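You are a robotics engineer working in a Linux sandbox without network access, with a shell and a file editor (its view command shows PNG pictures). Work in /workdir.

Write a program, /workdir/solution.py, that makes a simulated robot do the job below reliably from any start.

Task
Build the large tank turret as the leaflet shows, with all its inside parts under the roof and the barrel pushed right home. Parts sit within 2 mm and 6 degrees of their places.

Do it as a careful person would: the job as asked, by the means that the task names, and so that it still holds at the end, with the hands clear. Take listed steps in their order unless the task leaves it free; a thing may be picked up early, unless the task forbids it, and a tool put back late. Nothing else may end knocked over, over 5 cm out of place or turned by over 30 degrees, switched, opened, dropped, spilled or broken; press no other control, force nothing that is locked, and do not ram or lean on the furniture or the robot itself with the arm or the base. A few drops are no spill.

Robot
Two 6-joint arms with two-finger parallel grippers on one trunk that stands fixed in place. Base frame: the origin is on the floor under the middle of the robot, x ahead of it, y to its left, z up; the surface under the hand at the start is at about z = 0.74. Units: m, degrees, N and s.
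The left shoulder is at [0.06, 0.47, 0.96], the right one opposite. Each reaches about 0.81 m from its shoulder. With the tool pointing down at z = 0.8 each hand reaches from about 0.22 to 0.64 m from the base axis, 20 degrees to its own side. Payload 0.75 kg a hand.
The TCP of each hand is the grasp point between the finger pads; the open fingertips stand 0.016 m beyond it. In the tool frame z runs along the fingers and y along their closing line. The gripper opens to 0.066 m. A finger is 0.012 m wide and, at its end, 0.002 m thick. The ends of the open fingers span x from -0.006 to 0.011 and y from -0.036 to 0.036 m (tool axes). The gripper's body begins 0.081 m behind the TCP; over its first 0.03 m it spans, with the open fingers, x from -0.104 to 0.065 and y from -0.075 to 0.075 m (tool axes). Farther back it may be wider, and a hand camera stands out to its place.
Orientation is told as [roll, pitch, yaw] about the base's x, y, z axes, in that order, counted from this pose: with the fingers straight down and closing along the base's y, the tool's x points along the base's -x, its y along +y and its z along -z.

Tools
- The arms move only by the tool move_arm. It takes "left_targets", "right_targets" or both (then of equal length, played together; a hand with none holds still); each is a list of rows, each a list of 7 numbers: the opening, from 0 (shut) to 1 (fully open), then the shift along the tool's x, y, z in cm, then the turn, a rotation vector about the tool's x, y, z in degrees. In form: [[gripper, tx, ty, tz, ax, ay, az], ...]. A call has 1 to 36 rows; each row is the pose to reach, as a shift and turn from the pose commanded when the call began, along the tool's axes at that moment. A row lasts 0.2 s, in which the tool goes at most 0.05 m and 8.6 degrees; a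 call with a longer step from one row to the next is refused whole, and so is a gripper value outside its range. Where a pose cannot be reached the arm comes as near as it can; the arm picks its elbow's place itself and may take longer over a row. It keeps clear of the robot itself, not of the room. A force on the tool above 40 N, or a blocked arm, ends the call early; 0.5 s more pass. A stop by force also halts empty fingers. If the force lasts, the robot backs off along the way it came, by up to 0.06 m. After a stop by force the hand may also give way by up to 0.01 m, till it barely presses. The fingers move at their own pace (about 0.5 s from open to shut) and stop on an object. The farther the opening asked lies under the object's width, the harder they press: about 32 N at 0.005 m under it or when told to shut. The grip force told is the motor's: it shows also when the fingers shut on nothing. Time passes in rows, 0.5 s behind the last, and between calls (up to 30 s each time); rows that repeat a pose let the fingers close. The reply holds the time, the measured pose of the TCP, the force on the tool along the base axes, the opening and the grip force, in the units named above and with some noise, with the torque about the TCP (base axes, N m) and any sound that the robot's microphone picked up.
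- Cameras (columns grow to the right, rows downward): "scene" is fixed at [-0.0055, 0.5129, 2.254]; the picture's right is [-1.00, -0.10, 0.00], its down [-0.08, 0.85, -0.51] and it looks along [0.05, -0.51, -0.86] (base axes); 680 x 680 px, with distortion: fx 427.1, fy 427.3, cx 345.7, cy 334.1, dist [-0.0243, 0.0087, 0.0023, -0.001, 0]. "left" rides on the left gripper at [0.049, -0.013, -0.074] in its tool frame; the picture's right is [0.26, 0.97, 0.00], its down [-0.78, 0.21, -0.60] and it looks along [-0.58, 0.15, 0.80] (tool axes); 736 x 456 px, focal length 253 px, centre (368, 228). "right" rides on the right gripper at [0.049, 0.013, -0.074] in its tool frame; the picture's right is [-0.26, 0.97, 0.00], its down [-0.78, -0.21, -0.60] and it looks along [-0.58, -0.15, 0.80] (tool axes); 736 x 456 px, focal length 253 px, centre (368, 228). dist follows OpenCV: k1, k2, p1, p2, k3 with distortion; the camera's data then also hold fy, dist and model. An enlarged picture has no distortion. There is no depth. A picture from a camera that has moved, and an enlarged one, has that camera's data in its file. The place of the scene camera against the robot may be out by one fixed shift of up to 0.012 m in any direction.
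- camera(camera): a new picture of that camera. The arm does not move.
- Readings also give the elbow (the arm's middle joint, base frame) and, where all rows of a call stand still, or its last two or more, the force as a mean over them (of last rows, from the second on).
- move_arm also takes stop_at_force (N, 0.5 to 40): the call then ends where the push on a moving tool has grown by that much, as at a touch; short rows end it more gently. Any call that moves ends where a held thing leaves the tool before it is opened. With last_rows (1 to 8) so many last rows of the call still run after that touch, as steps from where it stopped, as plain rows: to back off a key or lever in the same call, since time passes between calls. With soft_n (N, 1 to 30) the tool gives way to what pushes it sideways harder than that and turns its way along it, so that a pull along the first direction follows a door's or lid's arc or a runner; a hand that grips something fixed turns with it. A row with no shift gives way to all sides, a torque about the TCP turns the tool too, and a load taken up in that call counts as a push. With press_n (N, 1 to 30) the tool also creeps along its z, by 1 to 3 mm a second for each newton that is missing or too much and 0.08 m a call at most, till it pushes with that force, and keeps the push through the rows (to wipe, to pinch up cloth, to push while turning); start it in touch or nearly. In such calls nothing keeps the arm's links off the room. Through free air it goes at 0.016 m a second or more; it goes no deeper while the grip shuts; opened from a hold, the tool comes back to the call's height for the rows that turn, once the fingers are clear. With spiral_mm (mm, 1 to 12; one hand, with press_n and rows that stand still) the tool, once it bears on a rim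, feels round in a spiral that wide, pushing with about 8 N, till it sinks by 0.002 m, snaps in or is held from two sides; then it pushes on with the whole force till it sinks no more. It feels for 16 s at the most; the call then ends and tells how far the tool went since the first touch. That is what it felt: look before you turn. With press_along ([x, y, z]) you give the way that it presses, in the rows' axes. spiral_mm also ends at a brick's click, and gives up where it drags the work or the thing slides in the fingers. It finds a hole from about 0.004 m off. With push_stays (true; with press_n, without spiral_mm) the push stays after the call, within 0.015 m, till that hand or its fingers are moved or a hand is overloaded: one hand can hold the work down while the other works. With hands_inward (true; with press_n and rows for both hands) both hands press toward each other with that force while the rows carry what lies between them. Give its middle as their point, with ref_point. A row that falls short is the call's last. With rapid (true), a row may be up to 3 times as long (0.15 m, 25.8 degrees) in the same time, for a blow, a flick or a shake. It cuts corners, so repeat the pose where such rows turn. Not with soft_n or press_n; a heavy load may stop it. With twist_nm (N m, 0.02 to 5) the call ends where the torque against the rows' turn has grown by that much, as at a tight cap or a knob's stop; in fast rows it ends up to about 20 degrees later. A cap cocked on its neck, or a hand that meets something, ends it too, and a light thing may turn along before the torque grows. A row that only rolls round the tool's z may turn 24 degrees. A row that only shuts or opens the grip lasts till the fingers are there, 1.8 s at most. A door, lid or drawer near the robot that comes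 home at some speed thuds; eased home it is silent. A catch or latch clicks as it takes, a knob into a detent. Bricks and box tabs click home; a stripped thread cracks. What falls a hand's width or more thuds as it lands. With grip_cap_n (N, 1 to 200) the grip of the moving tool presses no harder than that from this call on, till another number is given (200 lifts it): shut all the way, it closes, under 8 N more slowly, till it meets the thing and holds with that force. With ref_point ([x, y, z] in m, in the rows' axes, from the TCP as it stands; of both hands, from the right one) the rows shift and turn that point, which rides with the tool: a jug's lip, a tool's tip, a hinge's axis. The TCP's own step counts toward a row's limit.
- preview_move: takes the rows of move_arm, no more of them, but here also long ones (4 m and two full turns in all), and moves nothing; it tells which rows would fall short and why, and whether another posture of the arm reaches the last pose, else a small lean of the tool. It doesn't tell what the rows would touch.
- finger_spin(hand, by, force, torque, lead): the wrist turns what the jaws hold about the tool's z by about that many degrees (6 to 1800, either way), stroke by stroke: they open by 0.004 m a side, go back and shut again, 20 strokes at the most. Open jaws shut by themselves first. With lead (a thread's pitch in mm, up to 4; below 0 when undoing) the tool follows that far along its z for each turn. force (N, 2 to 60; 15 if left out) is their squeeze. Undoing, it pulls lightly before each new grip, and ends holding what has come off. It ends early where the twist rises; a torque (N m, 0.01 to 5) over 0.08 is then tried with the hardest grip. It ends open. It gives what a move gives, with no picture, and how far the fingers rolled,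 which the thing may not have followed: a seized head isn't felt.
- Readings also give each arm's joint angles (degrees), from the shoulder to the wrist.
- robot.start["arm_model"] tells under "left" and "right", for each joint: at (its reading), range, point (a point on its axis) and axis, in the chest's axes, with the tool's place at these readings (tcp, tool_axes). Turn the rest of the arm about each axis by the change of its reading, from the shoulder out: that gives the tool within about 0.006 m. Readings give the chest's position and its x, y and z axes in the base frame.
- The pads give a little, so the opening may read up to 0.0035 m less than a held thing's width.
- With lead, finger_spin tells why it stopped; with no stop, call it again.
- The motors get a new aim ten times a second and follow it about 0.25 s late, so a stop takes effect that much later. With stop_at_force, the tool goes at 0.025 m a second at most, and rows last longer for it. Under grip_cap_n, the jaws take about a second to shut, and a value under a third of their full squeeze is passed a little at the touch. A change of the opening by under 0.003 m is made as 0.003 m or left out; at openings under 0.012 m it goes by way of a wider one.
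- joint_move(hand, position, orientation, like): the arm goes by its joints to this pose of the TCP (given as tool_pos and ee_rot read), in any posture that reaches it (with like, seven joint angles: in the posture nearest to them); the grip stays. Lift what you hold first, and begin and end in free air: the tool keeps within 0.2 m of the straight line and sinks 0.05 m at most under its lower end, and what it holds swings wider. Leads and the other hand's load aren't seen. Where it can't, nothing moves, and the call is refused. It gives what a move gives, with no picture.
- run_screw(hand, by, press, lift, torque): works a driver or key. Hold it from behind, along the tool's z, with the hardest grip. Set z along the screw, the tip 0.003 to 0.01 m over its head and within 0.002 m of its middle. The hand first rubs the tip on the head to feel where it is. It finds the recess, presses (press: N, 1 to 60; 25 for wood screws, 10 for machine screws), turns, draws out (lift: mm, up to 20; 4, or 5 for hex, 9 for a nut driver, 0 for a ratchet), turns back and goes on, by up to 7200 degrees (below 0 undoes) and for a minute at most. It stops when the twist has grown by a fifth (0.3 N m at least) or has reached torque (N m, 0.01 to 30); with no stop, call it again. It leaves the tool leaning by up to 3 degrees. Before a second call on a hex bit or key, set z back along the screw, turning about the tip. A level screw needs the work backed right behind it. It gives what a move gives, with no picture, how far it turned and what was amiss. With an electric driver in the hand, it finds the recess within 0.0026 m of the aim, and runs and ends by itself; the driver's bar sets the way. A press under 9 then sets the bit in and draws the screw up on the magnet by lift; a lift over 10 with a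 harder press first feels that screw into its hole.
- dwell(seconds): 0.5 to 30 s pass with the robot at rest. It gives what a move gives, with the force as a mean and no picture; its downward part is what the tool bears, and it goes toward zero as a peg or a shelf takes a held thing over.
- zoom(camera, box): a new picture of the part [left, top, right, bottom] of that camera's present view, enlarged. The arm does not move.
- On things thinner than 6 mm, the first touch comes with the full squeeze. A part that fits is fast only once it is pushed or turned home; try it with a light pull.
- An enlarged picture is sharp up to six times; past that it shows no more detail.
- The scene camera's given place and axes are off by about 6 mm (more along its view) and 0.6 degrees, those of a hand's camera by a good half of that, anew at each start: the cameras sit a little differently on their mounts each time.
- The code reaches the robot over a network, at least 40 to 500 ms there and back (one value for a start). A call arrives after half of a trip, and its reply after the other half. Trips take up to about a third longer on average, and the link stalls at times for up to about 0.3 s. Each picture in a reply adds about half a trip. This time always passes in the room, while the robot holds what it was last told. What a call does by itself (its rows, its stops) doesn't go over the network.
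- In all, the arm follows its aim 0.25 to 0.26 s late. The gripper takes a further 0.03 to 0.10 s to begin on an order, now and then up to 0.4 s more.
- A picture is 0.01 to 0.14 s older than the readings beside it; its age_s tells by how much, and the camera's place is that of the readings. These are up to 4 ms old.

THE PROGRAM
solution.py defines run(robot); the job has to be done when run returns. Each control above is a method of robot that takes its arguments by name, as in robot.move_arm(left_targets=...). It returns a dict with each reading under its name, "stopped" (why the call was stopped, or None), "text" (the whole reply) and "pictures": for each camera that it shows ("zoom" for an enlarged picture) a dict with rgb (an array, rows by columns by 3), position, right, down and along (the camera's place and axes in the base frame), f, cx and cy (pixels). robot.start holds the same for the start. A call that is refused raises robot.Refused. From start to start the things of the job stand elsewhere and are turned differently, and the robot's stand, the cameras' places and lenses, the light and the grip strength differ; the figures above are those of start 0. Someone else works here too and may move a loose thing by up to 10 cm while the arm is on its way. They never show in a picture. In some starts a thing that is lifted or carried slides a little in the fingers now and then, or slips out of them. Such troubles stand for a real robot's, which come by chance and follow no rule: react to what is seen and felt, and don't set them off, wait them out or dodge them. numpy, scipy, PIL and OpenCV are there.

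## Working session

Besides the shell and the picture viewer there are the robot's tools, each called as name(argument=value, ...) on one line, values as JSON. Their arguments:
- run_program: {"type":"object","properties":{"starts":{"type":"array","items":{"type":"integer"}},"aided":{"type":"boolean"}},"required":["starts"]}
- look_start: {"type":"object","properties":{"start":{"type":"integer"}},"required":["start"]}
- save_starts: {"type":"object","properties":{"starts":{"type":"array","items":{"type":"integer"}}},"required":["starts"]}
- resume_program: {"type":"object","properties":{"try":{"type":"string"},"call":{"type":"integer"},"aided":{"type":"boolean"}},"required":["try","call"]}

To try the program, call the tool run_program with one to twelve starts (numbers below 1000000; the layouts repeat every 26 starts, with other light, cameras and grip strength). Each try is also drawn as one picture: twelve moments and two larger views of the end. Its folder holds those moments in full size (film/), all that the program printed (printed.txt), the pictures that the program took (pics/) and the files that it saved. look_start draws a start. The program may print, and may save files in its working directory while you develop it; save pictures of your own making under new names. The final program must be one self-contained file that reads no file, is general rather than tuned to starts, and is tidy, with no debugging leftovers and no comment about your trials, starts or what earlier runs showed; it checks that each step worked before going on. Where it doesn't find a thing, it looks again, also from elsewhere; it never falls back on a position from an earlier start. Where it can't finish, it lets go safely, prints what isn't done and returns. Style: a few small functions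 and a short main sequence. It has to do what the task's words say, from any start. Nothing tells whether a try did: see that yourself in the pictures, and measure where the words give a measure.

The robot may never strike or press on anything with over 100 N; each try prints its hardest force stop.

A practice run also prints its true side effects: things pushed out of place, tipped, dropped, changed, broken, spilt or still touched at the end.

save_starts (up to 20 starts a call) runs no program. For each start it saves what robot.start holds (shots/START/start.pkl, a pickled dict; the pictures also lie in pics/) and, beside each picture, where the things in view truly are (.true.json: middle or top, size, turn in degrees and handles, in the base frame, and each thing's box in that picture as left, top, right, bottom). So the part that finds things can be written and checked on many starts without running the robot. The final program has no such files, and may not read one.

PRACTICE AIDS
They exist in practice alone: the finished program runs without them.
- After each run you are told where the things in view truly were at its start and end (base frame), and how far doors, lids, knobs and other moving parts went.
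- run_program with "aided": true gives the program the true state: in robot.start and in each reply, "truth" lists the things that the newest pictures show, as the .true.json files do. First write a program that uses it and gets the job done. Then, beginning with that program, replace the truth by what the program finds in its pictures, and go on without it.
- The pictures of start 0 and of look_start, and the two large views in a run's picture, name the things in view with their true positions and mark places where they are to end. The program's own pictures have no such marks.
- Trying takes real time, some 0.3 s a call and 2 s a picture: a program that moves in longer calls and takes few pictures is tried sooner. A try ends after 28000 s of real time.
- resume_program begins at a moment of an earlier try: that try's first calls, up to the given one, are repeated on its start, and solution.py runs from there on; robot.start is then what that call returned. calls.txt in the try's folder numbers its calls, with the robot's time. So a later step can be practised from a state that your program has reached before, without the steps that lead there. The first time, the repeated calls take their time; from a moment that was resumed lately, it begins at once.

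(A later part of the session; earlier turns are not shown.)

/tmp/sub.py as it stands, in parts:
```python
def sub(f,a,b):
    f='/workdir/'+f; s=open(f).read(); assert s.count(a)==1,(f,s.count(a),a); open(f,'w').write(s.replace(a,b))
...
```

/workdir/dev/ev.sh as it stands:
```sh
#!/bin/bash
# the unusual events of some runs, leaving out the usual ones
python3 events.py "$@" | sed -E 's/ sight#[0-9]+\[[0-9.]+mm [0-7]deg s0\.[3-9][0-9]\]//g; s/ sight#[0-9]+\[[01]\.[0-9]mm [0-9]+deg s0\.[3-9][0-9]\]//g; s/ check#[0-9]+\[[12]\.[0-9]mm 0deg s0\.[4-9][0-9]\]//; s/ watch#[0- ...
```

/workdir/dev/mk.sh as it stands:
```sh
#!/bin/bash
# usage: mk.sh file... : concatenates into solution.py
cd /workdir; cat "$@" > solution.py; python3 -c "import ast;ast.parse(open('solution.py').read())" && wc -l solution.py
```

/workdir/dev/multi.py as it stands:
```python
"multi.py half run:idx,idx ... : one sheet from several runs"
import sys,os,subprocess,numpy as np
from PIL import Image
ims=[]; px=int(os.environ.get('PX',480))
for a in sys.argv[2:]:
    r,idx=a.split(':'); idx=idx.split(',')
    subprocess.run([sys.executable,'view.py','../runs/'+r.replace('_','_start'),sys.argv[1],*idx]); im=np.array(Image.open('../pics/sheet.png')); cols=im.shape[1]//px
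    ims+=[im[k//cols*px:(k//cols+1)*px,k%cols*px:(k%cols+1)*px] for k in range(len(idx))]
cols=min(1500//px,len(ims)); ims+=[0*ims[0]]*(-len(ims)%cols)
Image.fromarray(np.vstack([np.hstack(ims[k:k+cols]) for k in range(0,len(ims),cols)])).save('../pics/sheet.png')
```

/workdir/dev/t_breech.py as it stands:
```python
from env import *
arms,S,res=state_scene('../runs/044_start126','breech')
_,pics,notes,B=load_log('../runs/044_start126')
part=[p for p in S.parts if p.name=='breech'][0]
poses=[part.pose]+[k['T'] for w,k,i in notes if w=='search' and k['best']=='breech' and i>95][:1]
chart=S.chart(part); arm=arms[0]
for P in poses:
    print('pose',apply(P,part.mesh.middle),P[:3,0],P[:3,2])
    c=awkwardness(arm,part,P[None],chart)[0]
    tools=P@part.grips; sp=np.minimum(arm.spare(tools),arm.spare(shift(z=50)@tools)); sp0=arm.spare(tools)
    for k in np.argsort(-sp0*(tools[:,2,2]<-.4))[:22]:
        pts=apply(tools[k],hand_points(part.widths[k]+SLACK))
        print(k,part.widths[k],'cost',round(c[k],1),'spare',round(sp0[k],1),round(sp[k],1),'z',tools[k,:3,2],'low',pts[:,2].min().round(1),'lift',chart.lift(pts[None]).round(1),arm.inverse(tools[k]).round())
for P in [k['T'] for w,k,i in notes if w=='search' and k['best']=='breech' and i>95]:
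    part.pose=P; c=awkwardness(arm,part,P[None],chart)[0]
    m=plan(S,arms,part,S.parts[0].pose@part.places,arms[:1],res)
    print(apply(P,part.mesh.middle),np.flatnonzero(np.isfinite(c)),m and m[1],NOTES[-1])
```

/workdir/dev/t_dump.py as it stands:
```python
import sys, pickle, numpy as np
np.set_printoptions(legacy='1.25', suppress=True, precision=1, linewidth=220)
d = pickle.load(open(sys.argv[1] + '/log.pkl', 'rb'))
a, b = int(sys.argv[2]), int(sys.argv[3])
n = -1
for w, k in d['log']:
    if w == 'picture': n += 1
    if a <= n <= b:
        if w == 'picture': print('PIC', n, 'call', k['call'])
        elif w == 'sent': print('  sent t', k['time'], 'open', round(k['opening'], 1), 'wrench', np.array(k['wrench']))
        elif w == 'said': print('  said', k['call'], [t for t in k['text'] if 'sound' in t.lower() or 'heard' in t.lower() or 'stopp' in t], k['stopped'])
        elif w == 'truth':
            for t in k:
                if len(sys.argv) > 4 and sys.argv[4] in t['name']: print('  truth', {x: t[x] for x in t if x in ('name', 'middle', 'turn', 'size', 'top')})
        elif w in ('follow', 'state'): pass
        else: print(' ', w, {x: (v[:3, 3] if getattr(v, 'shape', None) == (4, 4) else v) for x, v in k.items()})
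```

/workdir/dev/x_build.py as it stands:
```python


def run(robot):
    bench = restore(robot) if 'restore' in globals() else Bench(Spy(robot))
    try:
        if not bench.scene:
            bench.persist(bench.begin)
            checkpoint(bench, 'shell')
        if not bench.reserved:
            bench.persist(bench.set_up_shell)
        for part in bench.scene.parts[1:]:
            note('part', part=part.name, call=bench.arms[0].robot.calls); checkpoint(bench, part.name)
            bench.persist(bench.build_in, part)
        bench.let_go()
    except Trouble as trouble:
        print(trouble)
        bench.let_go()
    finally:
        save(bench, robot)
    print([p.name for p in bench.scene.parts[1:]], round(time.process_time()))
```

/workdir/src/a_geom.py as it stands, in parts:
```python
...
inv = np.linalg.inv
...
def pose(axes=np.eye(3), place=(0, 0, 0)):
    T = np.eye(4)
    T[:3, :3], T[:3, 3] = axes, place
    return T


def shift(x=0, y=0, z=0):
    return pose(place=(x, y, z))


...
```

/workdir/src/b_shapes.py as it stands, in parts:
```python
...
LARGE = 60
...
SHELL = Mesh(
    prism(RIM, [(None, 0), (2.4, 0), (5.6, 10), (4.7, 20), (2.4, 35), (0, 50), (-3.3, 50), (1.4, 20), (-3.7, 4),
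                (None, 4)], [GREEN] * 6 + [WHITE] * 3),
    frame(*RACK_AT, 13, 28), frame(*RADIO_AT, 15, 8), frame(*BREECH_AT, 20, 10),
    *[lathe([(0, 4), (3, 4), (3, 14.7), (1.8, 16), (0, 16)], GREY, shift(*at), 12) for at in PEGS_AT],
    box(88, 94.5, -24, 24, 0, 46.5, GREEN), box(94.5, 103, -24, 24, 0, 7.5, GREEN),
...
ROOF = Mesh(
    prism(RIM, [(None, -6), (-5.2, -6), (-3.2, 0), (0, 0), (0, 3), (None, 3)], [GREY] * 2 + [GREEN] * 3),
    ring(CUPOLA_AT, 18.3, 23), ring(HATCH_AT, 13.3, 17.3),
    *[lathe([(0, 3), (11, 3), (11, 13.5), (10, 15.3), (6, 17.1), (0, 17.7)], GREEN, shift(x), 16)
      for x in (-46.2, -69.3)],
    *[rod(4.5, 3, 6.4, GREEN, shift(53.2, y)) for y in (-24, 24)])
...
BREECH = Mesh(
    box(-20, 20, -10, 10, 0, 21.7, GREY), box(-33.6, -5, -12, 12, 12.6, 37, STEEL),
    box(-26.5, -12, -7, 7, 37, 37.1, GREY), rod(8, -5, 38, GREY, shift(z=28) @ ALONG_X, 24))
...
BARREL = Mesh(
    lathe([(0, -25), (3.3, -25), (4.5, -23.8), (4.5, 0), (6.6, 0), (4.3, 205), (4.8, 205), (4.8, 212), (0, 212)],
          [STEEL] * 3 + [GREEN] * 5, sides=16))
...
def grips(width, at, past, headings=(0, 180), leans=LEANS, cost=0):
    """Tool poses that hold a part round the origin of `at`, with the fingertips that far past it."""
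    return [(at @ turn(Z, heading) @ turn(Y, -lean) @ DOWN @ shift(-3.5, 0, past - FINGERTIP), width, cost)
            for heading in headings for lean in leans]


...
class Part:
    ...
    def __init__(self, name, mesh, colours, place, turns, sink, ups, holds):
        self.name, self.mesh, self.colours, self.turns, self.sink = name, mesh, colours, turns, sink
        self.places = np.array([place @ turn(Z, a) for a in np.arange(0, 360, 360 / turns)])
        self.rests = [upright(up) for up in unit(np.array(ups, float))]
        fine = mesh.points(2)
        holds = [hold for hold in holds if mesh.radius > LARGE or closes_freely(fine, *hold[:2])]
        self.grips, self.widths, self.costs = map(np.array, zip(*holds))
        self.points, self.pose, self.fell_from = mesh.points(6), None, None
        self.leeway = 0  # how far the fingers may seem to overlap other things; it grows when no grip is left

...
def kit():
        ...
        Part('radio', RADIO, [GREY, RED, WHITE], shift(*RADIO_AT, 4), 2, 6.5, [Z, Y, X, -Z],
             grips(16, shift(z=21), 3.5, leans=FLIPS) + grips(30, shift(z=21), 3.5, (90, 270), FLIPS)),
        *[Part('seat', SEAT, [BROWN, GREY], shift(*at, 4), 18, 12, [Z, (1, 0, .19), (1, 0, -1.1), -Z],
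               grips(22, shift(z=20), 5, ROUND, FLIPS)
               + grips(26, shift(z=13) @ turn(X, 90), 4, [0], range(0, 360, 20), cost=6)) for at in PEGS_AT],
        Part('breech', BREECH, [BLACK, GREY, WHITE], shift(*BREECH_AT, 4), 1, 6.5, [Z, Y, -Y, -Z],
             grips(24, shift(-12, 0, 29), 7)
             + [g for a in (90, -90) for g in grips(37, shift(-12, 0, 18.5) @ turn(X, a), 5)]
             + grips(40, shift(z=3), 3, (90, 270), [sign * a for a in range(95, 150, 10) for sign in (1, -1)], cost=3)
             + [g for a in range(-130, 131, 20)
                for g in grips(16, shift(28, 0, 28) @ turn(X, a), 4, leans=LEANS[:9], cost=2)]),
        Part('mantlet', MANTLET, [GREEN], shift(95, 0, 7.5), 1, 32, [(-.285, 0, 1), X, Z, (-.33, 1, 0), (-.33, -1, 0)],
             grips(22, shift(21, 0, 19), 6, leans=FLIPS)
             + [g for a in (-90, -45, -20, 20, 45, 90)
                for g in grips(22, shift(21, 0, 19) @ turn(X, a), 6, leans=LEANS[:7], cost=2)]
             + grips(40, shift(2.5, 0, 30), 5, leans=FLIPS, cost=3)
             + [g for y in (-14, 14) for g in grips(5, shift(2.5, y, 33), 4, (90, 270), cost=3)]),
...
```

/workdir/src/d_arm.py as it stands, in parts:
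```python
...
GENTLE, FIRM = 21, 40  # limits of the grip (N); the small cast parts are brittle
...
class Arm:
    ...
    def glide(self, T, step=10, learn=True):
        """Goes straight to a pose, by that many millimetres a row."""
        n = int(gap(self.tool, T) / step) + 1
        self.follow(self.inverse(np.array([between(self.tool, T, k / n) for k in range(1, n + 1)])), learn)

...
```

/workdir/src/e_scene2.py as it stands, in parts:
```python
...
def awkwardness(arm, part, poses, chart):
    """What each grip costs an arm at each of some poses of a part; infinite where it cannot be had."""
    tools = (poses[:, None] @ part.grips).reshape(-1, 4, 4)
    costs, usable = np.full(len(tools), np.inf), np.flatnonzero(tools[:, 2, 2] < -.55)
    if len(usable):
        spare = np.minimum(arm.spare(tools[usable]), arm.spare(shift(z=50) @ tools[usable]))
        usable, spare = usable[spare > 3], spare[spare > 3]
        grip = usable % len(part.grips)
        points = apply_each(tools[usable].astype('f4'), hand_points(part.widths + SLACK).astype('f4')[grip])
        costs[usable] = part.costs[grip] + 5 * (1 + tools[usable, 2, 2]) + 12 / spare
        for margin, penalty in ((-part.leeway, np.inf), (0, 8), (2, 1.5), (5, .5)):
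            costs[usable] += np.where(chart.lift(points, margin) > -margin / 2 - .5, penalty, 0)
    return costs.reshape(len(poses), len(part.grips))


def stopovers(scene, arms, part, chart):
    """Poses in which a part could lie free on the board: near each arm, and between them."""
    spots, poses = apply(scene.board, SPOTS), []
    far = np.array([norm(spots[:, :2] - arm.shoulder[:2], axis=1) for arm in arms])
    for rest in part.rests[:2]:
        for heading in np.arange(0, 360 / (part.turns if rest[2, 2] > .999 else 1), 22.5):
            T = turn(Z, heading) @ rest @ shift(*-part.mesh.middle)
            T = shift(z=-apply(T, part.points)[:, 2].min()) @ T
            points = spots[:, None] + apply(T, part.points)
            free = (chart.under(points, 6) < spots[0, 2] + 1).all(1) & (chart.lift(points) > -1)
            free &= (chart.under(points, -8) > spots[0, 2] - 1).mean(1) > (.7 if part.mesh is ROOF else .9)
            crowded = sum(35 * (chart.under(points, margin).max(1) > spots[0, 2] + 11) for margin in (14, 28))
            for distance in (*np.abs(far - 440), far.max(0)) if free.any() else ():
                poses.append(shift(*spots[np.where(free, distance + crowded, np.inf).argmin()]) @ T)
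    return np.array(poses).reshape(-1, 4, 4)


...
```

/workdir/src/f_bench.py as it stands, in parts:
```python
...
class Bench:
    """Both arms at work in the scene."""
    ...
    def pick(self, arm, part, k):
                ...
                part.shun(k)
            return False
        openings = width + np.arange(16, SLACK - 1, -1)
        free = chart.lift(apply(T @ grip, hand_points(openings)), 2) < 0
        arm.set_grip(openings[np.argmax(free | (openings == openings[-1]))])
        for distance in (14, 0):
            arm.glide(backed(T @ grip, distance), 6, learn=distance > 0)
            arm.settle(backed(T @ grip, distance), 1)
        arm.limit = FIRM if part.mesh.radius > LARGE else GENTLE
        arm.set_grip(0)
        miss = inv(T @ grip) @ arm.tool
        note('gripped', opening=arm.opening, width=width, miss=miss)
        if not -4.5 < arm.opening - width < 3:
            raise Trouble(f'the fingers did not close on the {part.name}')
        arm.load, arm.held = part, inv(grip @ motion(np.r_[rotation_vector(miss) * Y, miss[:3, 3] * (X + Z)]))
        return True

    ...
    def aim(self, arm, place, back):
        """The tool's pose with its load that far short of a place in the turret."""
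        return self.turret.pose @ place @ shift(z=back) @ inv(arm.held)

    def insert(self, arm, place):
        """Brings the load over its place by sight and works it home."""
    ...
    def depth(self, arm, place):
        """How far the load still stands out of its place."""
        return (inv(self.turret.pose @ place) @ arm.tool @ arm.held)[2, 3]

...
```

```bash
cd /workdir; grep -ih "broke\|cast" runs/040_start86/*.txt | head -5; ls runs/040_start86; python3 - <<'EOF'
import sys; sys.path.insert(0,'/tmp')
from sub import sub
sub('src/e_scene2.py','''    for rest in part.rests[:2]:
''','''    for rest in part.rests[:2] + [rest for rest in part.rests[2:] if (part.pose @ inv(rest))[2, 2] > .9]:
''')
sub('src/e_scene2.py','''        usable, spare = usable[spare > 3], spare[spare > 3]
''','''        near = spare > max(3 - part.leeway, 1)
        usable, spare = usable[near], spare[near]
''')
sub('src/b_shapes.py','''grips(40, shift(z=3), 3, (90, 270)''','''grips(40, shift(z=4), 3, (90, 270)''')
sub('src/b_shapes.py','''self.leeway = 0  # how far the fingers may seem to overlap other things; it grows when no grip is left''','''self.leeway = 0  # how much of the safety margins a grip may use up; it grows when no grip is left''')
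sub('src/f_bench.py','''FIRM if part.mesh.radius > LARGE else GENTLE''','''FIRM if part.mesh in (SHELL, ROOF, BARREL, BREECH) else GENTLE''')
EOF
cd dev; python3 t_breech.py | tail -8; cat x_drop.py; grep -n "class Mesh" -A32 ../src/a_geom.py
```

```text
calls.txt
film
film.png
log.pkl
pics
printed.txt
solution.py
[687.91 260.11 752.98] [203] 203 ('plan', {'part': 'breech', 'total': np.float64(32.04229911937734)})
[687.67 259.95 753.08] [203] 203 ('plan', {'part': 'breech', 'total': np.float64(31.963982736078023)})
[688.03 259.95 753.08] [203] 203 ('plan', {'part': 'breech', 'total': np.float64(32.15037239952891)})
[686.5  260.73 753.1 ] [203 207] 203 ('plan', {'part': 'breech', 'total': np.float64(31.662305105914214)})
[687.73 260.3  753.22] [203 207] 203 ('plan', {'part': 'breech', 'total': np.float64(31.672365760608272)})
[688.06 260.15 752.54] [203] 203 ('plan', {'part': 'breech', 'total': np.float64(33.68976407577227)})
[688.22 259.87 753.39] [203] 203 ('plan', {'part': 'breech', 'total': np.float64(32.34139540071292)})
[687.62 260.17 753.13] [203] 203 ('plan', {'part': 'breech', 'total': np.float64(32.122101859286865)})


_fly, _follow2, _run = Bench.fly, Arm.follow, run
DROPS = {}


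def _dropping_fly(self, arm, T):
    arm.cut = DROPS.pop(arm.load.name, None) if arm.load else None
    try:
        _fly(self, arm, T)
    finally:
        arm.cut = None


def _dropping_follow(self, path, learn=True):
    share = getattr(self, 'cut', None)
    if share is None or not learn:
        return _follow2(self, path, learn)
    self.cut = None
    _follow2(self, path[:int(share * len(path)) + 1], False)
    print('DROP', self.load.name, round(share, 2), (self.tool @ self.held)[:3, 3])
    self.set_grip(self.opening + 6); self.set_grip(0)
    raise Trouble('dropped on purpose')


Bench.fly, Arm.follow = _dropping_fly, _dropping_follow


def run(robot):
    rng = np.random.default_rng(int(abs(sum(robot.start['left_tool_pos']) + robot.start['pictures']['left']['rgb'].mean()) * 1e5))
    for name in ['shell', 'roof', *rng.choice(['rack', 'radio', 'seat', 'breech', 'mantlet', 'small hatch', 'cupola', 'wide hatch', 'barrel'], 1)]:
        DROPS[str(name)] = rng.uniform(.15, 1.1)
    _run(robot)
105:class Mesh:
106-    """Painted four-cornered faces and the edges between them, made of bodies given as stacks of rings."""
107-
108-    def __init__(self, *bodies):
109-        self.bodies, faces, paints, edges, sides = bodies, [], [], [], []
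110-        for rings, paint in bodies:
111-            ahead = np.roll(rings, -1, 1)
112-            bands, n = len(rings) - 1, rings.shape[1]
113-            index = len(paints) + np.arange(bands * n).reshape(bands, n)
114-            faces.append(np.stack([rings[:-1], ahead[:-1], ahead[1:], rings[1:]], 2).reshape(-1, 4, 3))
115-            paints += list(np.repeat(np.broadcast_to(paint, bands), n))
116-            for end, axis in ((ahead[:-1], 0), (rings[1:], 1)):
117-                edges.append(np.stack([rings[:-1], end], 2).reshape(-1, 2, 3))
118-                sides.append(np.c_[index.ravel(), np.roll(index, 1, axis).ravel()])
119-        self.faces, self.paints = np.concatenate(faces), np.array(paints)
120-        self.edges, self.sides = np.concatenate(edges), np.concatenate(sides)
121-        self.normals = unit(np.cross(self.faces[:, 2] - self.faces[:, 0], self.faces[:, 3] - self.faces[:, 1]))
122-        a, b = self.sides.T
123-        self.marked = ((self.normals[a] * self.normals[b]).sum(1) < .8) | (self.paints[a] != self.paints[b])
124-        self.corners = np.unique(self.faces.reshape(-1, 3).round(2), axis=0)
125-        self.middle = (self.corners.min(0) + self.corners.max(0)) / 2
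126-        self.radius = norm(self.corners - self.middle, axis=1).max()
127-
128-    def points(self, step):
129-        """The corners, and points about a step apart along the long edges."""
130-        long = self.edges[norm(self.edges[:, 1] - self.edges[:, 0], axis=1) > step]
131-        points = np.concatenate([self.corners] + [np.linspace(a, b, int(norm(b - a) / step) + 2) for a, b in long])
132-        return points[np.unique((3 * points / step).round(), axis=0, return_index=True)[1]]
133-
134-    def joined(self, other, T):
135-        return Mesh(*self.bodies, *[(apply(T, rings), paint) for rings, paint in other.bodies])
136-
137-
```

```bash
cd /workdir; cat > dev/x_short.py <<'EOF'


_shove, SHORTED = Bench.shove, []


def _short_shove(self, arm, other, place):
    rng = np.random.default_rng(int(abs(self.turret.pose[0, 3]) * 1e4))
    if SHORTED or rng.random() < .55:
        SHORTED.append(1)
        return _shove(self, arm, other, place)
    SHORTED.append(1)
    left = rng.uniform(1.5, 7)
    for back in np.linspace(19, left, 5):
        arm.glide(self.aim(arm, place, back), 2, learn=False)
    print('LEFT SHORT', round(left, 1), round(self.depth(arm, place), 1))
    if self.depth(arm, place) > 14:
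        return _shove(self, arm, other, place)
    arm.glide(arm.tool, learn=False)
    return 0


Bench.shove = _short_shove
EOF
dev/mk.sh src/*.py dev/logger.py dev/x_build.py dev/x_short.py
```

```text
1679 solution.py
```

run_program(starts=[109,126,152,178,114,115,116,117,118,119,120,121], aided=true)

```text
start 109: the program ran to its end; ended at 1672 s after 714 calls; force stops 0; side effects: none; picture: runs/045_start109/film.png
truly, at the start (base frame, m): model breech middle [0.352, 0.376, 0.766], turned -109.0 degrees; model radio middle [0.445, 0.271, 0.761], turned 24.0 degrees; stowage rack middle [0.304, 0.187, 0.753], turned 8.0 degrees; round turret seat middle [0.427, 0.499, 0.756], turned 106.0 degrees; round turret seat middle [0.387, 0.098, 0.761], turned 105.0 degrees; turret roof middle [0.554, 0.422, 0.76], turned -118.0 degrees; turret cupola middle [0.51, -0.317, 0.759], turned 172.0 degrees; wide cupola hatch middle [0.527, -0.213, 0.758], turned -158.0 degrees; small roof hatch middle [0.325, -0.229, 0.754], turned 31.0 degrees; turret mantlet middle [0.556, -0.052, 0.763], turned 121.0 degrees; model barrel middle [0.403, -0.143, 0.754], turned -171.0 degrees; turret project board middle [0.485, 0.05, 0.752], turned -90.0 degrees; large turret shell middle [0.54, 0.099, 0.773], turned -90.0 degrees
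truly, at the end (base frame, m): turret roof middle [0.423, 0.218, 0.804], turned -110.0 degrees; turret cupola middle [0.449, 0.211, 0.81], turned -171.0 degrees; wide cupola hatch middle [0.448, 0.211, 0.825], turned -165.0 degrees; small roof hatch middle [0.395, 0.221, 0.808], turned -109.0 degrees; turret mantlet middle [0.387, 0.114, 0.775], turned -110.0 degrees; model barrel middle [0.35, 0.011, 0.768], turned -110.0 degrees; large turret shell middle [0.422, 0.213, 0.773], turned -110.0 degrees; duster middle [0.581, -0.612, 0.756], its own corners [[0.523, -0.676, 0.741], [0.483, -0.604, 0.743], [0.667, -0.594, 0.741], [0.647, -0.681, 0.741]], 27% lying open
the radio is no longer where it was
LEFT SHORT 5.5 5.4
the barrel is not in its place
[] 140

start 126: the program ran to its end; ended at 1778 s after 744 calls; force stops 0; side effects: none; picture: runs/045_start126/film.png
truly, at the start (base frame, m): model breech middle [0.686, 0.232, 0.751], turned 69.0 degrees; model radio middle [0.336, 0.296, 0.761], turned -9.0 degrees; stowage rack middle [0.448, 0.146, 0.763], turned -131.0 degrees; round turret seat middle [0.448, -0.109, 0.761], turned -89.0 degrees; round turret seat middle [0.325, 0.12, 0.753], turned -165.0 degrees; turret roof middle [0.478, 0.329, 0.76], turned 52.0 degrees; turret cupola middle [0.519, -0.362, 0.759], turned 48.0 degrees; wide cupola hatch middle [0.491, -0.272, 0.758], turned -167.0 degrees; small roof hatch middle [0.581, -0.166, 0.757], turned 13.0 degrees; turret mantlet middle [0.499, -0.174, 0.763], turned 37.0 degrees; model barrel middle [0.396, -0.161, 0.754], turned -92.0 degrees; turret project board middle [0.485, -0.05, 0.752], turned -90.0 degrees; large turret shell middle [0.54, -0.001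, 0.773], turned -90.0 degrees
truly, at the end (base frame, m): turret roof middle [0.388, 0.156, 0.804], turned -110.0 degrees; turret cupola middle [0.413, 0.148, 0.81], turned 9.0 degrees; wide cupola hatch middle [0.413, 0.148, 0.825], turned 166.0 degrees; small roof hatch middle [0.359, 0.16, 0.808], turned -110.0 degrees; turret mantlet middle [0.351, 0.053, 0.775], turned -110.0 degrees; model barrel middle [0.314, -0.05, 0.769], turned -110.0 degrees; large turret shell middle [0.386, 0.152, 0.773], turned -110.0 degrees
LEFT SHORT 7.0 6.5
the barrel is not in its place
[] 141

start 152: the program ran to its end; ended at 1061 s after 464 calls; force stops 0; side effects: none; picture: runs/045_start152/film.png
truly, at the start (base frame, m): model breech middle [0.686, 0.232, 0.751], turned 69.0 degrees; model radio middle [0.336, 0.296, 0.761], turned -9.0 degrees; stowage rack middle [0.448, 0.146, 0.763], turned -131.0 degrees; round turret seat middle [0.448, -0.109, 0.761], turned -89.0 degrees; round turret seat middle [0.325, 0.12, 0.753], turned -165.0 degrees; turret roof middle [0.478, 0.329, 0.76], turned 52.0 degrees; turret cupola middle [0.519, -0.362, 0.759], turned 48.0 degrees; wide cupola hatch middle [0.491, -0.272, 0.758], turned -167.0 degrees; small roof hatch middle [0.581, -0.166, 0.757], turned 13.0 degrees; turret mantlet middle [0.499, -0.174, 0.763], turned 37.0 degrees; model barrel middle [0.396, -0.161, 0.754], turned -92.0 degrees; large turret shell middle [0.54, -0.001, 0.773], turned -90.0 degrees; turret project board middle [0.485, -0.05, 0.752], turned -90.0 degrees
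truly, at the end (base frame, m): model breech middle [0.686, 0.232, 0.751], turned 69.0 degrees; model radio middle [0.336, 0.296, 0.761], turned -9.0 degrees; stowage rack middle [0.552, 0.182, 0.763], turned -174.0 degrees; round turret seat middle [0.448, -0.109, 0.761], turned -89.0 degrees; round turret seat middle [0.387, 0.33, 0.761], turned -165.0 degrees; turret roof middle [0.478, 0.332, 0.76], turned 53.0 degrees; turret cupola middle [0.519, -0.362, 0.759], turned 48.0 degrees; wide cupola hatch middle [0.491, -0.272, 0.758], turned -167.0 degrees; small roof hatch middle [0.581, -0.166, 0.757], turned 13.0 degrees; turret mantlet middle [0.499, -0.174, 0.763], turned 37.0 degrees; model barrel middle [0.396, -0.16, 0.754], turned -92.0 degrees; large turret shell middle [0.479, 0.21, 0.791], turned -124.0 degrees
the rack is no longer where it was
not found: rack
there seems to be no way to take the rack
there seems to be no way to take the rack
not found: rack
not found: rack
there seems to be no way to take the rack
there seems to be no way to take the rack
there seems to be no way to take the rack
giving up
['rack', 'radio', 'seat', 'seat', 'breech', 'mantlet', 'roof', 'small hatch', 'cupola', 'wide hatch', 'barrel'] 212

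start 178: the program ran to its end; ended at 2678 s after 1058 calls; force stops 0; side effects: none; picture: runs/045_start178/film.png
truly, at the start (base frame, m): model breech middle [0.686, 0.232, 0.751], turned 69.0 degrees; model radio middle [0.336, 0.296, 0.761], turned -9.0 degrees; stowage rack middle [0.448, 0.146, 0.763], turned -131.0 degrees; round turret seat middle [0.448, -0.109, 0.761], turned -89.0 degrees; round turret seat middle [0.325, 0.12, 0.753], turned -165.0 degrees; turret roof middle [0.478, 0.329, 0.76], turned 52.0 degrees; turret cupola middle [0.519, -0.362, 0.759], turned 48.0 degrees; wide cupola hatch middle [0.491, -0.272, 0.758], turned -167.0 degrees; small roof hatch middle [0.581, -0.166, 0.757], turned 13.0 degrees; turret mantlet middle [0.499, -0.174, 0.763], turned 37.0 degrees; model barrel middle [0.396, -0.16, 0.754], turned -92.0 degrees; turret project board middle [0.485, -0.05, 0.752], turned -90.0 degrees; large turret shell middle [0.54, -0.001, 0.773], turned -90.0 degrees
truly, at the end (base frame, m): turret roof middle [0.413, 0.169, 0.804], turned -115.0 degrees; turret cupola middle [0.438, 0.16, 0.81], turned 5.0 degrees; wide cupola hatch middle [0.438, 0.16, 0.825], turned 166.0 degrees; small roof hatch middle [0.385, 0.175, 0.808], turned 65.0 degrees; turret mantlet middle [0.367, 0.069, 0.775], turned -115.0 degrees; model barrel middle [0.321, -0.03, 0.769], turned -115.0 degrees; large turret shell middle [0.411, 0.165, 0.773], turned -115.0 degrees
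the left arm was stopped: stopped in row 1 (left hand): the held thing left the tool; the commanded pose is now the measured one
not found: mantlet
there seems to be no way to take the mantlet
there seems to be no way to take the mantlet
the fingers did not close on the mantlet
the left arm was stopped: stopped in row 4 (left hand): the held thing left the tool; the commanded pose is now the measured one
[] 232

start 114: the program ran to its end; ended at 2815 s after 1173 calls; force stops 0; side effects: none; picture: runs/045_start114/film.png
truly, at the start (base frame, m): model breech middle [0.55, 0.25, 0.766], turned -17.0 degrees; model radio middle [0.383, 0.256, 0.761], turned 171.0 degrees; stowage rack middle [0.382, -0.132, 0.763], turned 47.0 degrees; round turret seat middle [0.358, 0.422, 0.761], turned -107.0 degrees; round turret seat middle [0.263, 0.337, 0.75], turned -96.0 degrees; turret roof middle [0.534, 0.398, 0.76], turned -105.0 degrees; turret cupola middle [0.424, -0.209, 0.759], turned 96.0 degrees; wide cupola hatch middle [0.407, -0.328, 0.758], turned -8.0 degrees; small roof hatch middle [0.276, -0.274, 0.754], turned -155.0 degrees; turret mantlet middle [0.339, -0.278, 0.763], turned 142.0 degrees; model barrel middle [0.323, -0.113, 0.764], turned -90.0 degrees; turret project board middle [0.435, 0.05, 0.752], turned -90.0 degrees; large turret shell middle [0.49, 0.099, 0.773], turned -90.0 degrees; turret leaflet middle [0.738, 0.062, 0.873], turned -96.0 degrees
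truly, at the end (base frame, m): turret roof middle [0.387, 0.263, 0.804], turned -99.0 degrees; turret cupola middle [0.413, 0.26, 0.81], turned -100.0 degrees; wide cupola hatch middle [0.413, 0.26, 0.825], turned 140.0 degrees; small roof hatch middle [0.358, 0.26, 0.808], turned 81.0 degrees; turret mantlet middle [0.312, 0.106, 0.763], turned -65.0 degrees; model barrel middle [0.356, 0.053, 0.757], turned -99.0 degrees; large turret shell middle [0.386, 0.258, 0.773], turned -98.0 degrees; duster middle [0.531, -0.612, 0.756], its own corners [[0.473, -0.676, 0.741], [0.433, -0.604, 0.743], [0.618, -0.593, 0.741], [0.597, -0.681, 0.741]], 27% lying open; turret project board middle [0.435, 0.051, 0.752], turned -90.0 degrees
the fingers did not close on the radio
the radio is no longer where it was
the barrel is not in its place
the barrel is not in its place
the barrel is not in its place
the barrel is not in its place
the barrel is not in its place
the fingers did not close on the barrel
the barrel is not in its place
the barrel is not in its place
the barrel is not in its place
giving up
['barrel'] 209

start 115: the program ran to its end; ended at 1460 s after 655 calls; force stops 0; side effects: none; picture: runs/045_start115/film.png
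truly, at the start (base frame, m): model breech middle [0.383, 0.25, 0.766], turned 140.0 degrees; model radio middle [0.461, 0.227, 0.761], turned -40.0 degrees; stowage rack middle [0.453, 0.149, 0.763], turned 8.0 degrees; round turret seat middle [0.429, 0.541, 0.761], turned -110.0 degrees; turret roof middle [0.572, 0.49, 0.76], turned 62.0 degrees; turret cupola middle [0.475, -0.264, 0.755], turned -70.0 degrees; wide cupola hatch middle [0.585, -0.184, 0.758], turned 68.0 degrees; small roof hatch middle [0.373, -0.256, 0.75], turned -106.0 degrees; turret mantlet middle [0.362, 0.009, 0.755], turned 171.0 degrees; model barrel middle [0.423, -0.013, 0.764], turned -90.0 degrees; turret project board middle [0.535, 0.15, 0.752], turned -90.0 degrees; large turret shell middle [0.59, 0.199, 0.773], turned -90.0 degrees
truly, at the end (base frame, m): turret roof middle [0.44, 0.209, 0.804], turned -110.0 degrees; turret cupola middle [0.467, 0.202, 0.81], turned -50.0 degrees; wide cupola hatch middle [0.466, 0.202, 0.825], turned 152.0 degrees; small roof hatch middle [0.413, 0.213, 0.808], turned 70.0 degrees; turret mantlet middle [0.403, 0.106, 0.775], turned -110.0 degrees; model barrel middle [0.365, 0.003, 0.768], turned -110.0 degrees; large turret shell middle [0.439, 0.204, 0.773], turned -110.0 degrees; turret project board middle [0.535, 0.15, 0.752], turned -90.0 degrees; duster middle [0.631, -0.512, 0.756], its own corners [[0.573, -0.576, 0.741], [0.533, -0.504, 0.743], [0.717, -0.494, 0.741], [0.697, -0.581, 0.741]], 27% lying open
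[] 141

start 116: the program ran to its end; ended at 1552 s after 695 calls; force stops 0; side effects: none; picture: runs/045_start116/film.png
truly, at the start (base frame, m): model breech middle [0.394, 0.375, 0.766], turned 104.0 degrees; model radio middle [0.421, 0.059, 0.761], turned -41.0 degrees; stowage rack middle [0.643, 0.201, 0.763], turned -162.0 degrees; round turret seat middle [0.405, 0.204, 0.761], turned -166.0 degrees; round turret seat middle [0.401, 0.112, 0.761], turned -18.0 degrees; turret roof middle [0.605, 0.378, 0.76], turned -109.0 degrees; turret cupola middle [0.559, -0.364, 0.759], turned 157.0 degrees; wide cupola hatch middle [0.598, -0.25, 0.758], turned 51.0 degrees; small roof hatch middle [0.378, -0.27, 0.755], turned -86.0 degrees; turret mantlet middle [0.607, -0.107, 0.763], turned 60.0 degrees; model barrel middle [0.423, -0.163, 0.764], turned -90.0 degrees; turret project board middle [0.535, 0.0, 0.752], turned -90.0 degrees; large turret shell middle [0.59, 0.049, 0.773], turned -90.0 degrees
truly, at the end (base frame, m): turret roof middle [0.451, 0.216, 0.804], turned -118.0 degrees; turret cupola middle [0.475, 0.205, 0.81], turned -175.0 degrees; wide cupola hatch middle [0.475, 0.205, 0.825], turned 57.0 degrees; small roof hatch middle [0.424, 0.223, 0.808], turned 62.0 degrees; turret mantlet middle [0.4, 0.118, 0.775], turned -118.0 degrees; model barrel middle [0.349, 0.022, 0.769], turned -118.0 degrees; large turret shell middle [0.449, 0.211, 0.773], turned -118.0 degrees
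LEFT SHORT 6.8 6.2
the barrel is not in its place
[] 125

start 117: the program ran to its end; ended at 1394 s after 641 calls; force stops 0; side effects: none; picture: runs/045_start117/film.png
truly, at the start (base frame, m): model breech middle [0.293, 0.345, 0.766], turned 118.0 degrees; model radio middle [0.408, 0.318, 0.761], turned 87.0 degrees; stowage rack middle [0.369, -0.05, 0.763], turned 29.0 degrees; round turret seat middle [0.327, 0.156, 0.761], turned -25.0 degrees; round turret seat middle [0.294, 0.041, 0.761], turned -113.0 degrees; turret roof middle [0.465, 0.211, 0.76], turned -4.0 degrees; turret cupola middle [0.4, -0.427, 0.759], turned 91.0 degrees; wide cupola hatch middle [0.456, -0.274, 0.758], turned 169.0 degrees; small roof hatch middle [0.523, -0.194, 0.757], turned 159.0 degrees; turret mantlet middle [0.279, -0.187, 0.759], turned 16.0 degrees; model barrel middle [0.323, -0.213, 0.764], turned -90.0 degrees; large turret shell middle [0.49, -0.001, 0.773], turned -90.0 degrees; turret project board middle [0.435, -0.05, 0.752], turned -90.0 degrees; turret leaflet middle [0.698, -0.03, 0.873], turned -90.0 degrees
truly, at the end (base frame, m): turret roof middle [0.367, 0.213, 0.804], turned -90.0 degrees; turret cupola middle [0.393, 0.216, 0.81], turned -30.0 degrees; wide cupola hatch middle [0.393, 0.216, 0.825], turned 82.0 degrees; small roof hatch middle [0.339, 0.207, 0.808], turned -90.0 degrees; turret mantlet middle [0.368, 0.102, 0.775], turned -90.0 degrees; model barrel middle [0.369, -0.007, 0.768], turned -90.0 degrees; large turret shell middle [0.367, 0.208, 0.773], turned -90.0 degrees; turret project board middle [0.435, -0.05, 0.752], turned -90.0 degrees
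LEFT SHORT 3.1 3.1
the barrel is not in its place
[] 143

start 118: the program ran to its end; ended at 1589 s after 610 calls; force stops 0; side effects: none; picture: runs/045_start118/film.png
truly, at the start (base frame, m): model breech middle [0.44, 0.36, 0.766], turned 130.0 degrees; model radio middle [0.532, 0.207, 0.761], turned -149.0 degrees; stowage rack middle [0.432, 0.216, 0.763], turned 52.0 degrees; round turret seat middle [0.348, 0.378, 0.761], turned 48.0 degrees; round turret seat middle [0.434, -0.1, 0.761], turned -55.0 degrees; turret roof middle [0.575, 0.334, 0.76], turned -4.0 degrees; turret cupola middle [0.492, -0.224, 0.759], turned 28.0 degrees; wide cupola hatch middle [0.489, -0.336, 0.758], turned -73.0 degrees; small roof hatch middle [0.362, -0.285, 0.757], turned 140.0 degrees; turret mantlet middle [0.532, -0.111, 0.763], turned 177.0 degrees; model barrel middle [0.351, -0.108, 0.754], turned -65.0 degrees; turret project board middle [0.485, 0.0, 0.752], turned -90.0 degrees; large turret shell middle [0.54, 0.049, 0.773], turned -90.0 degrees
truly, at the end (base frame, m): turret roof middle [0.395, 0.216, 0.804], turned -109.0 degrees; turret cupola middle [0.42, 0.209, 0.81], turned -49.0 degrees; wide cupola hatch middle [0.42, 0.209, 0.825], turned 16.0 degrees; small roof hatch middle [0.367, 0.219, 0.808], turned -109.0 degrees; turret mantlet middle [0.359, 0.112, 0.775], turned -109.0 degrees; model barrel middle [0.324, 0.008, 0.768], turned -109.0 degrees; large turret shell middle [0.393, 0.211, 0.773], turned -109.0 degrees
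LEFT SHORT 3.3 5.0
the barrel is not in its place
[] 123

start 119: the program ran to its end; ended at 1567 s after 632 calls; force stops 0; side effects: none; picture: runs/045_start119/film.png
truly, at the start (base frame, m): model breech middle [0.444, 0.327, 0.766], turned 114.0 degrees; model radio middle [0.543, 0.166, 0.761], turned 156.0 degrees; stowage rack middle [0.447, 0.196, 0.763], turned 131.0 degrees; round turret seat middle [0.634, 0.144, 0.761], turned 42.0 degrees; round turret seat middle [0.591, -0.243, 0.761], turned 33.0 degrees; turret roof middle [0.666, 0.28, 0.76], turned 11.0 degrees; turret cupola middle [0.479, -0.326, 0.759], turned 81.0 degrees; wide cupola hatch middle [0.525, -0.424, 0.758], turned 154.0 degrees; small roof hatch middle [0.389, -0.419, 0.757], turned -76.0 degrees; turret mantlet middle [0.427, 0.04, 0.763], turned 121.0 degrees; model barrel middle [0.423, -0.213, 0.764], turned -90.0 degrees; turret project board middle [0.535, -0.05, 0.752], turned -90.0 degrees; large turret shell middle [0.59, -0.001, 0.773], turned -90.0 degrees
truly, at the end (base frame, m): turret roof middle [0.443, 0.195, 0.804], turned -122.0 degrees; turret cupola middle [0.467, 0.183, 0.81], turned 118.0 degrees; wide cupola hatch middle [0.466, 0.183, 0.825], turned 133.0 degrees; small roof hatch middle [0.416, 0.205, 0.808], turned -122.0 degrees; turret mantlet middle [0.385, 0.102, 0.775], turned -122.0 degrees; model barrel middle [0.327, 0.01, 0.769], turned -122.0 degrees; large turret shell middle [0.441, 0.191, 0.773], turned -122.0 degrees
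[] 125

start 120: the program ran to its end; ended at 1561 s after 716 calls; force stops 0; side effects: none; picture: runs/045_start120/film.png
truly, at the start (base frame, m): model breech middle [0.381, 0.104, 0.766], turned 172.0 degrees; model radio middle [0.477, 0.215, 0.761], turned 101.0 degrees; stowage rack middle [0.476, -0.009, 0.763], turned -35.0 degrees; round turret seat middle [0.37, 0.178, 0.753], turned -80.0 degrees; round turret seat middle [0.491, 0.274, 0.761], turned -87.0 degrees; turret roof middle [0.661, 0.294, 0.76], turned -36.0 degrees; turret cupola middle [0.583, -0.361, 0.759], turned -38.0 degrees; wide cupola hatch middle [0.5, -0.459, 0.755], turned 121.0 degrees; small roof hatch middle [0.409, -0.414, 0.757], turned 57.0 degrees; turret mantlet middle [0.617, -0.24, 0.763], turned 81.0 degrees; model barrel middle [0.389, -0.095, 0.754], turned -100.0 degrees; turret project board middle [0.535, -0.05, 0.752], turned -90.0 degrees; large turret shell middle [0.59, -0.001, 0.773], turned -90.0 degrees
truly, at the end (base frame, m): turret roof middle [0.446, 0.204, 0.804], turned -119.0 degrees; turret cupola middle [0.471, 0.193, 0.81], turned -60.0 degrees; wide cupola hatch middle [0.47, 0.193, 0.825], turned 66.0 degrees; small roof hatch middle [0.419, 0.213, 0.808], turned 62.0 degrees; turret mantlet middle [0.392, 0.109, 0.775], turned -120.0 degrees; model barrel middle [0.337, 0.014, 0.769], turned -120.0 degrees; large turret shell middle [0.443, 0.2, 0.773], turned -120.0 degrees
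the seat is no longer where it was
[] 140

start 121: the program did not end by itself; ended at 184 s after 58 calls; force stops 0; side effects: none; picture: runs/045_start121/film.png
truly, at the start (base frame, m): model breech middle [0.365, 0.144, 0.766], turned -111.0 degrees; model radio middle [0.41, 0.374, 0.761], turned 3.0 degrees; stowage rack middle [0.365, 0.059, 0.763], turned 77.0 degrees; round turret seat middle [0.326, 0.0, 0.753], turned 11.0 degrees; round turret seat middle [0.357, 0.381, 0.761], turned 0.0 degrees; turret roof middle [0.573, 0.305, 0.76], turned -78.0 degrees; turret cupola middle [0.532, -0.315, 0.759], turned -25.0 degrees; wide cupola hatch middle [0.424, -0.438, 0.75], turned 14.0 degrees; small roof hatch middle [0.325, -0.259, 0.754], turned -58.0 degrees; turret mantlet middle [0.483, -0.098, 0.763], turned 155.0 degrees; model barrel middle [0.373, -0.163, 0.764], turned -90.0 degrees; turret project board middle [0.485, 0.0, 0.752], turned -90.0 degrees; large turret shell middle [0.54, 0.049, 0.773], turned -90.0 degrees
truly, at the end (base frame, m): model breech middle [0.365, 0.144, 0.766], turned -111.0 degrees; model radio middle [0.41, 0.374, 0.761], turned 3.0 degrees; round turret seat middle [0.357, 0.381, 0.761], turned 0.0 degrees; turret roof middle [0.573, 0.305, 0.76], turned -78.0 degrees; turret cupola middle [0.532, -0.315, 0.759], turned -25.0 degrees; wide cupola hatch middle [0.424, -0.438, 0.75], turned 14.0 degrees; small roof hatch middle [0.325, -0.259, 0.754], turned -58.0 degrees; turret mantlet middle [0.483, -0.098, 0.763], turned 155.0 degrees; model barrel middle [0.373, -0.163, 0.764], turned -90.0 degrees; large turret shell middle [0.54, 0.049, 0.773], turned -90.0 degrees; turret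 project board middle [0.485, 0.0, 0.752], turned -90.0 degrees
```

```bash
cd /workdir; tail -20 runs/045_start121/printed.txt; tail -3 runs/045_start121/calls.txt | cut -c1-200; ls runs/045_start121; cd dev; ./ev.sh ../runs/045_start152 ../runs/045_start114 ../runs/045_start178 | cut -c1-700
```

```text
56 172.6 s zoom
57 183.7 s move_arm
58 183.8 s zoom
calls.txt
film
film.png
pics
printed.txt
solution.py
045_start152: site9 P(rack) P(seat) P(shell) sight#34[5.2mm 8deg s0.36]
  rack@132: P pick#35[26.0mm 124deg s0.11] !!#35 the rack is no longer where it was!! search#50(rack>rack 0.08) search#51(rack>rack 0.09) search#52(rack>rack 0.15) search#53(rack>rack 0.12) !!#53 not found: rack!! search#68(rack>rack 0.12) search#69(rack>rack 0.11) search#70(rack>rack 0.08) search#71(rack>rack 0.22) !!#71 there seems to be no way to take the rack!! search#86(rack>rack 0.18) search#87(rack>rack 0.27) !!#87 there seems to be no way to take the rack!! search#102(rack>rack 0.09) search#103(rack>rack 0.
045_start114: site3 P(radio) !!#26 the fingers did not close on the radio!! site3 P(radio) pick#27[17.1mm 180deg s0.06] !!#27 the radio is no longer where it was!! site0 P(shell)
  seat@220: P P sight#63[7.0mm 0deg s0.28] I0.0 
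  mantlet@342: P P sight#83[2.5mm 12deg s0.34]wwww I26.7  sight#84[2.6mm 8deg s0.31] watch#84[14mm s0.59]ww I30.8  watch#85[6mm s0.55]wwwwwwww I-2.2  watch#86[16mm s0.50] check#86[5.4mm 0deg s0.31]
  barrel@638: P 19/-0 15/-0 11/-0 7/0 5/0 0/0 -4/0 -8/1 -7/2 -8/5 -8/6 watch#124[5mm s0.33] check#124[1.4mm 0deg s0.15] !!#125 the barrel is not in its place!! P pick#126[4.3mm 0deg s0.92] -13/-0 -13/3 -13/5 -13/7 watch#129[6mm s0.33] check#129[0.6mm 0deg s0.27] watch#130[1mm s0.29] !!#130 the barrel is not in its place!! P pick#131[7.0mm 0deg s0.73] P pick#132[12.6mm 0deg s0.92] P pick#133[48.4mm 0deg s0.82] P pick#134[41.8mm 0deg s0.91] P -8/2 -9/4 -10/5 -9/8 watch#138[9mm s0.33] check#138[1.2mm 0deg s0.23] check
045_start178: search#25(radio>radio 0.19) site9 P(rack) P(seat) P(shell)
  breech@259: P P pick#59[4.6mm 2deg s0.74] P Pwww I1.7 
  mantlet@366: P P sight#74[9.7mm 13deg s0.46]wwwww I15.8  sight#77[8.9mm 15deg s0.45] watch#77[9mm s0.54]ww I27.5 wwwwww !!#78 the left arm was stopped: stopped in row 1 (left hand): the held thing left!! search#93(mantlet>mantlet 0.06) search#94(mantlet>mantlet 0.21) search#95(mantlet>mantlet 0.18) search#96(mantlet>mantlet 0.06) !!#96 not found: mantlet!! P pick#112[26.2mm 80deg s0.23] !!#112 there seems to be no way to take the mantlet!! P pick#128[17.5mm 38deg s0.29] !!#128 there seems to be no way to take the
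  roof@735: P !!#156 the left arm was stopped: stopped in row 4 (left hand): the held thing left!! Pw I0.4 
```

```bash
cd /workdir; wc runs/045_start121/printed.txt; cat runs/045_start121/printed.txt; ls -la --time-style=full-iso runs/045_start121 runs/045_start120 | head -24; free -m; cd dev; python3 t_dump.py ../runs/045_start152 32 35 | grep -v "said [0-9]* \[\] None" | grep -v "nudge" | cut -c1-230 | head -60; PX=480 python3 multi.py 140 045_152:32,33,34,35,36,37
```

```text
0 0 0 runs/045_start121/printed.txt
runs/045_start120:
total 66644
drwxr-xr-x   4 agent agent     4096 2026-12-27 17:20:19.673033156 +0000 .
drwxr-xr-x 189 agent agent     4096 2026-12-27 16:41:30.340948021 +0000 ..
-rw-r--r--   1 agent agent    14805 1970-01-01 00:00:00.000000000 +0000 calls.txt
drwxr-xr-x   2 agent agent     4096 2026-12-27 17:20:19.593033153 +0000 film
-rw-r--r--   1 agent agent  1014111 1970-01-01 00:00:00.000000000 +0000 film.png
-rw-r--r--   1 agent agent 67089088 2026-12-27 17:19:21.997031048 +0000 log.pkl
drwxr-xr-x   2 agent agent    12288 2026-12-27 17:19:14.034952413 +0000 pics
-rw-r--r--   1 agent agent       42 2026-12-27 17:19:21.997031048 +0000 printed.txt
-rw-r--r--   1 agent agent    86590 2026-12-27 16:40:52.185828374 +0000 solution.py

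runs/045_start121:
total 1224
drwxr-xr-x   4 agent agent    4096 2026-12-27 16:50:12.064967089 +0000 .
drwxr-xr-x 189 agent agent    4096 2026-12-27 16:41:30.340948021 +0000 ..
-rw-r--r--   1 agent agent    1032 1970-01-01 00:00:00.000000000 +0000 calls.txt
drwxr-xr-x   2 agent agent    4096 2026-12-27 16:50:11.316967062 +0000 film
-rw-r--r--   1 agent agent 1142253 1970-01-01 00:00:00.000000000 +0000 film.png
drwxr-xr-x   2 agent agent    4096 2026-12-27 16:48:45.801296034 +0000 pics
-rw-r--r--   1 agent agent       0 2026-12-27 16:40:51.727013441 +0000 printed.txt
-rw-r--r--   1 agent agent   86590 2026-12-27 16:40:51.390137242 +0000 solution.py
               total        used        free      shared  buff/cache   available
Mem:            3984         356        3252          13         623        3627
Swap:              0           0           0
PIC 32 call 106
  pick {'part': 'shell', 'was': array([543.5,   9. , 746.7]), 'T': array([543.4,   8.6, 747.7]), 'score': 0.5655479870500743, 'grip': array([-86.7,  -5.2,  45.2])}
  sent t 296.9 open 23.7 wrench [-5.3  5.2 -2.9 -0.1 -0.1 -0. ]
  sent t 299.3 open 23.7 wrench [-8.4  8.1 -0.8 -0.1 -0.1  0. ]
  sent t 301.1 open 23.7 wrench [ 11.7 -10.9  -2.5   0.1   0.1   0. ]
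  sent t 302.7 open 23.7 wrench [10.3 -9.6 -0.4  0.2  0.  -0. ]
  sent t 304.3 open 23.7 wrench [-8.9  8.  -0.9 -0.1 -0.1 -0. ]
  sent t 306.1 open 23.7 wrench [ 2.2 -2.1 -0.4  0.   0.1  0.1]
  sent t 308.1 open 23.7 wrench [ 5.1 -5.3 -1.7  0.1  0.  -0. ]
  sent t 309.7 open 23.7 wrench [-4.3  5.6  0.5 -0.1  0.  -0.1]
  sent t 311.5 open 6.2 wrench [ 2.1 -2.8  0.4 -0.   0.   0. ]
  gripped {'opening': 6.2, 'width': 6, 'miss': array([-0.8,  1.1, -0.1])}
  sent t 313.3 open 6.0 wrench [ 13.7 -13.2  -3.9  -0.    0.1  -0.1]
PIC 33 call 117
  sight {'part': 'shell', 'was': array([541.8,   9.4, 760.3]), 'T': array([540.3,  12.8, 754.7]), 'score': 0.5403956555549766, 'opening': 6.0}
  sent t 317.0 open 6.2 wrench [ 6.  -6.1 -1.3  0.2  0.1 -0.1]
  sent t 322.2 open 6.2 wrench [ 1.9 -0.9 -3.8  0.1 -0.1 -0.1]
  sent t 325.4 open 6.2 wrench [-1.6  0.5  4.3 -0.1 -0.1 -0.1]
PIC 34 call 121
  sight {'part': 'shell', 'was': array([391.9, 150. , 766.9]), 'T': array([393.8, 147.7, 772.1]), 'score': 0.3618212850576912, 'opening': 6.2}
  sent t 328.6 open 7.5 wrench [-1.9  1.6 11.5 -0.2  0.1 -0.2]
  sent t 330.9 open 7.5 wrench [-1.5  1.  13.4 -0.3  0.1 -0.1]
  sent t 333.1 open 7.5 wrench [-0.5  2.3 13.3 -0.3 -0.2 -0. ]
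  sent t 335.3 open 7.5 wrench [-1.   1.3 11.5 -0.4 -0.2 -0. ]
  sent t 337.1 open 6.5 wrench [-1.6  2.9  9.1 -0.4 -0.   0. ]
  push {'lag': 15.979682762300968, 'off': array([ -3.7,   3.3, -16. ]), 'force': [-1.6, 2.9, 9.1]}
  sent t 338.9 open 6.8 wrench [-1.5  1.1  5.8 -0.3 -0.   0.1]
  push {'lag': 14.520918284966683, 'off': array([ -1.5,   2.2, -14.5]), 'force': [-1.5, 1.1, 5.8]}
  sent t 340.5 open 7.0 wrench [-0.5  0.3  6.  -0.3 -0.1  0. ]
  push {'lag': 14.11090531294849, 'off': array([ -1.9,   2.4, -14.1]), 'force': [-0.5, 0.3, 6.0]}
  sent t 342.3 open 7.0 wrench [-1.4  1.6  7.2 -0.3  0.  -0.2]
  push {'lag': 13.709275360986453, 'off': array([ -2.2,   2.4, -13.7]), 'force': [-1.4, 1.6, 7.2]}
  sent t 344.1 open 15.1 wrench [-2.5  2.   2.2 -0.1 -0.   0. ]
  sent t 346.3 open 15.1 wrench [ 0.2  1.3 -0.7  0.   0.   0.1]
  sent t 348.5 open 15.1 wrench [-2.2  2.4 -0.1  0.  -0.   0.1]
  part {'part': 'rack', 'call': 132}
  plan {'part': 'rack', 'total': 4.060992678493705}
  sent t 352.8 open 65.8 wrench [-4.5  3.7  1.7 -0.  -0.1  0. ]
  sent t 361.5 open 65.5 wrench [-7.8  2.5 -2.2 -0.  -0.1  0. ]
PIC 35 call 136
  pick {'part': 'rack', 'was': array([518.2, 233. , 748.6]), 'T': array([508. , 241.5, 776.5]), 'score': 0.10529824675869139, 'grip': array([-0. , -3.5, 37. ])}
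  trouble {'text': 'the rack is no longer where it was'}
  sent t 368.3 open 65.8 wrench [ 5.3 -3.3  1.7  0.1  0.1  0.1]
  sent t 370.6 open 66.0 wrench [-0.2  1.  -1.2 -0.1 -0.   0. ]
  sent t 373.8 open 65.8 wrench [-1.  -0.2  1.2 -0.   0.  -0. ]
```

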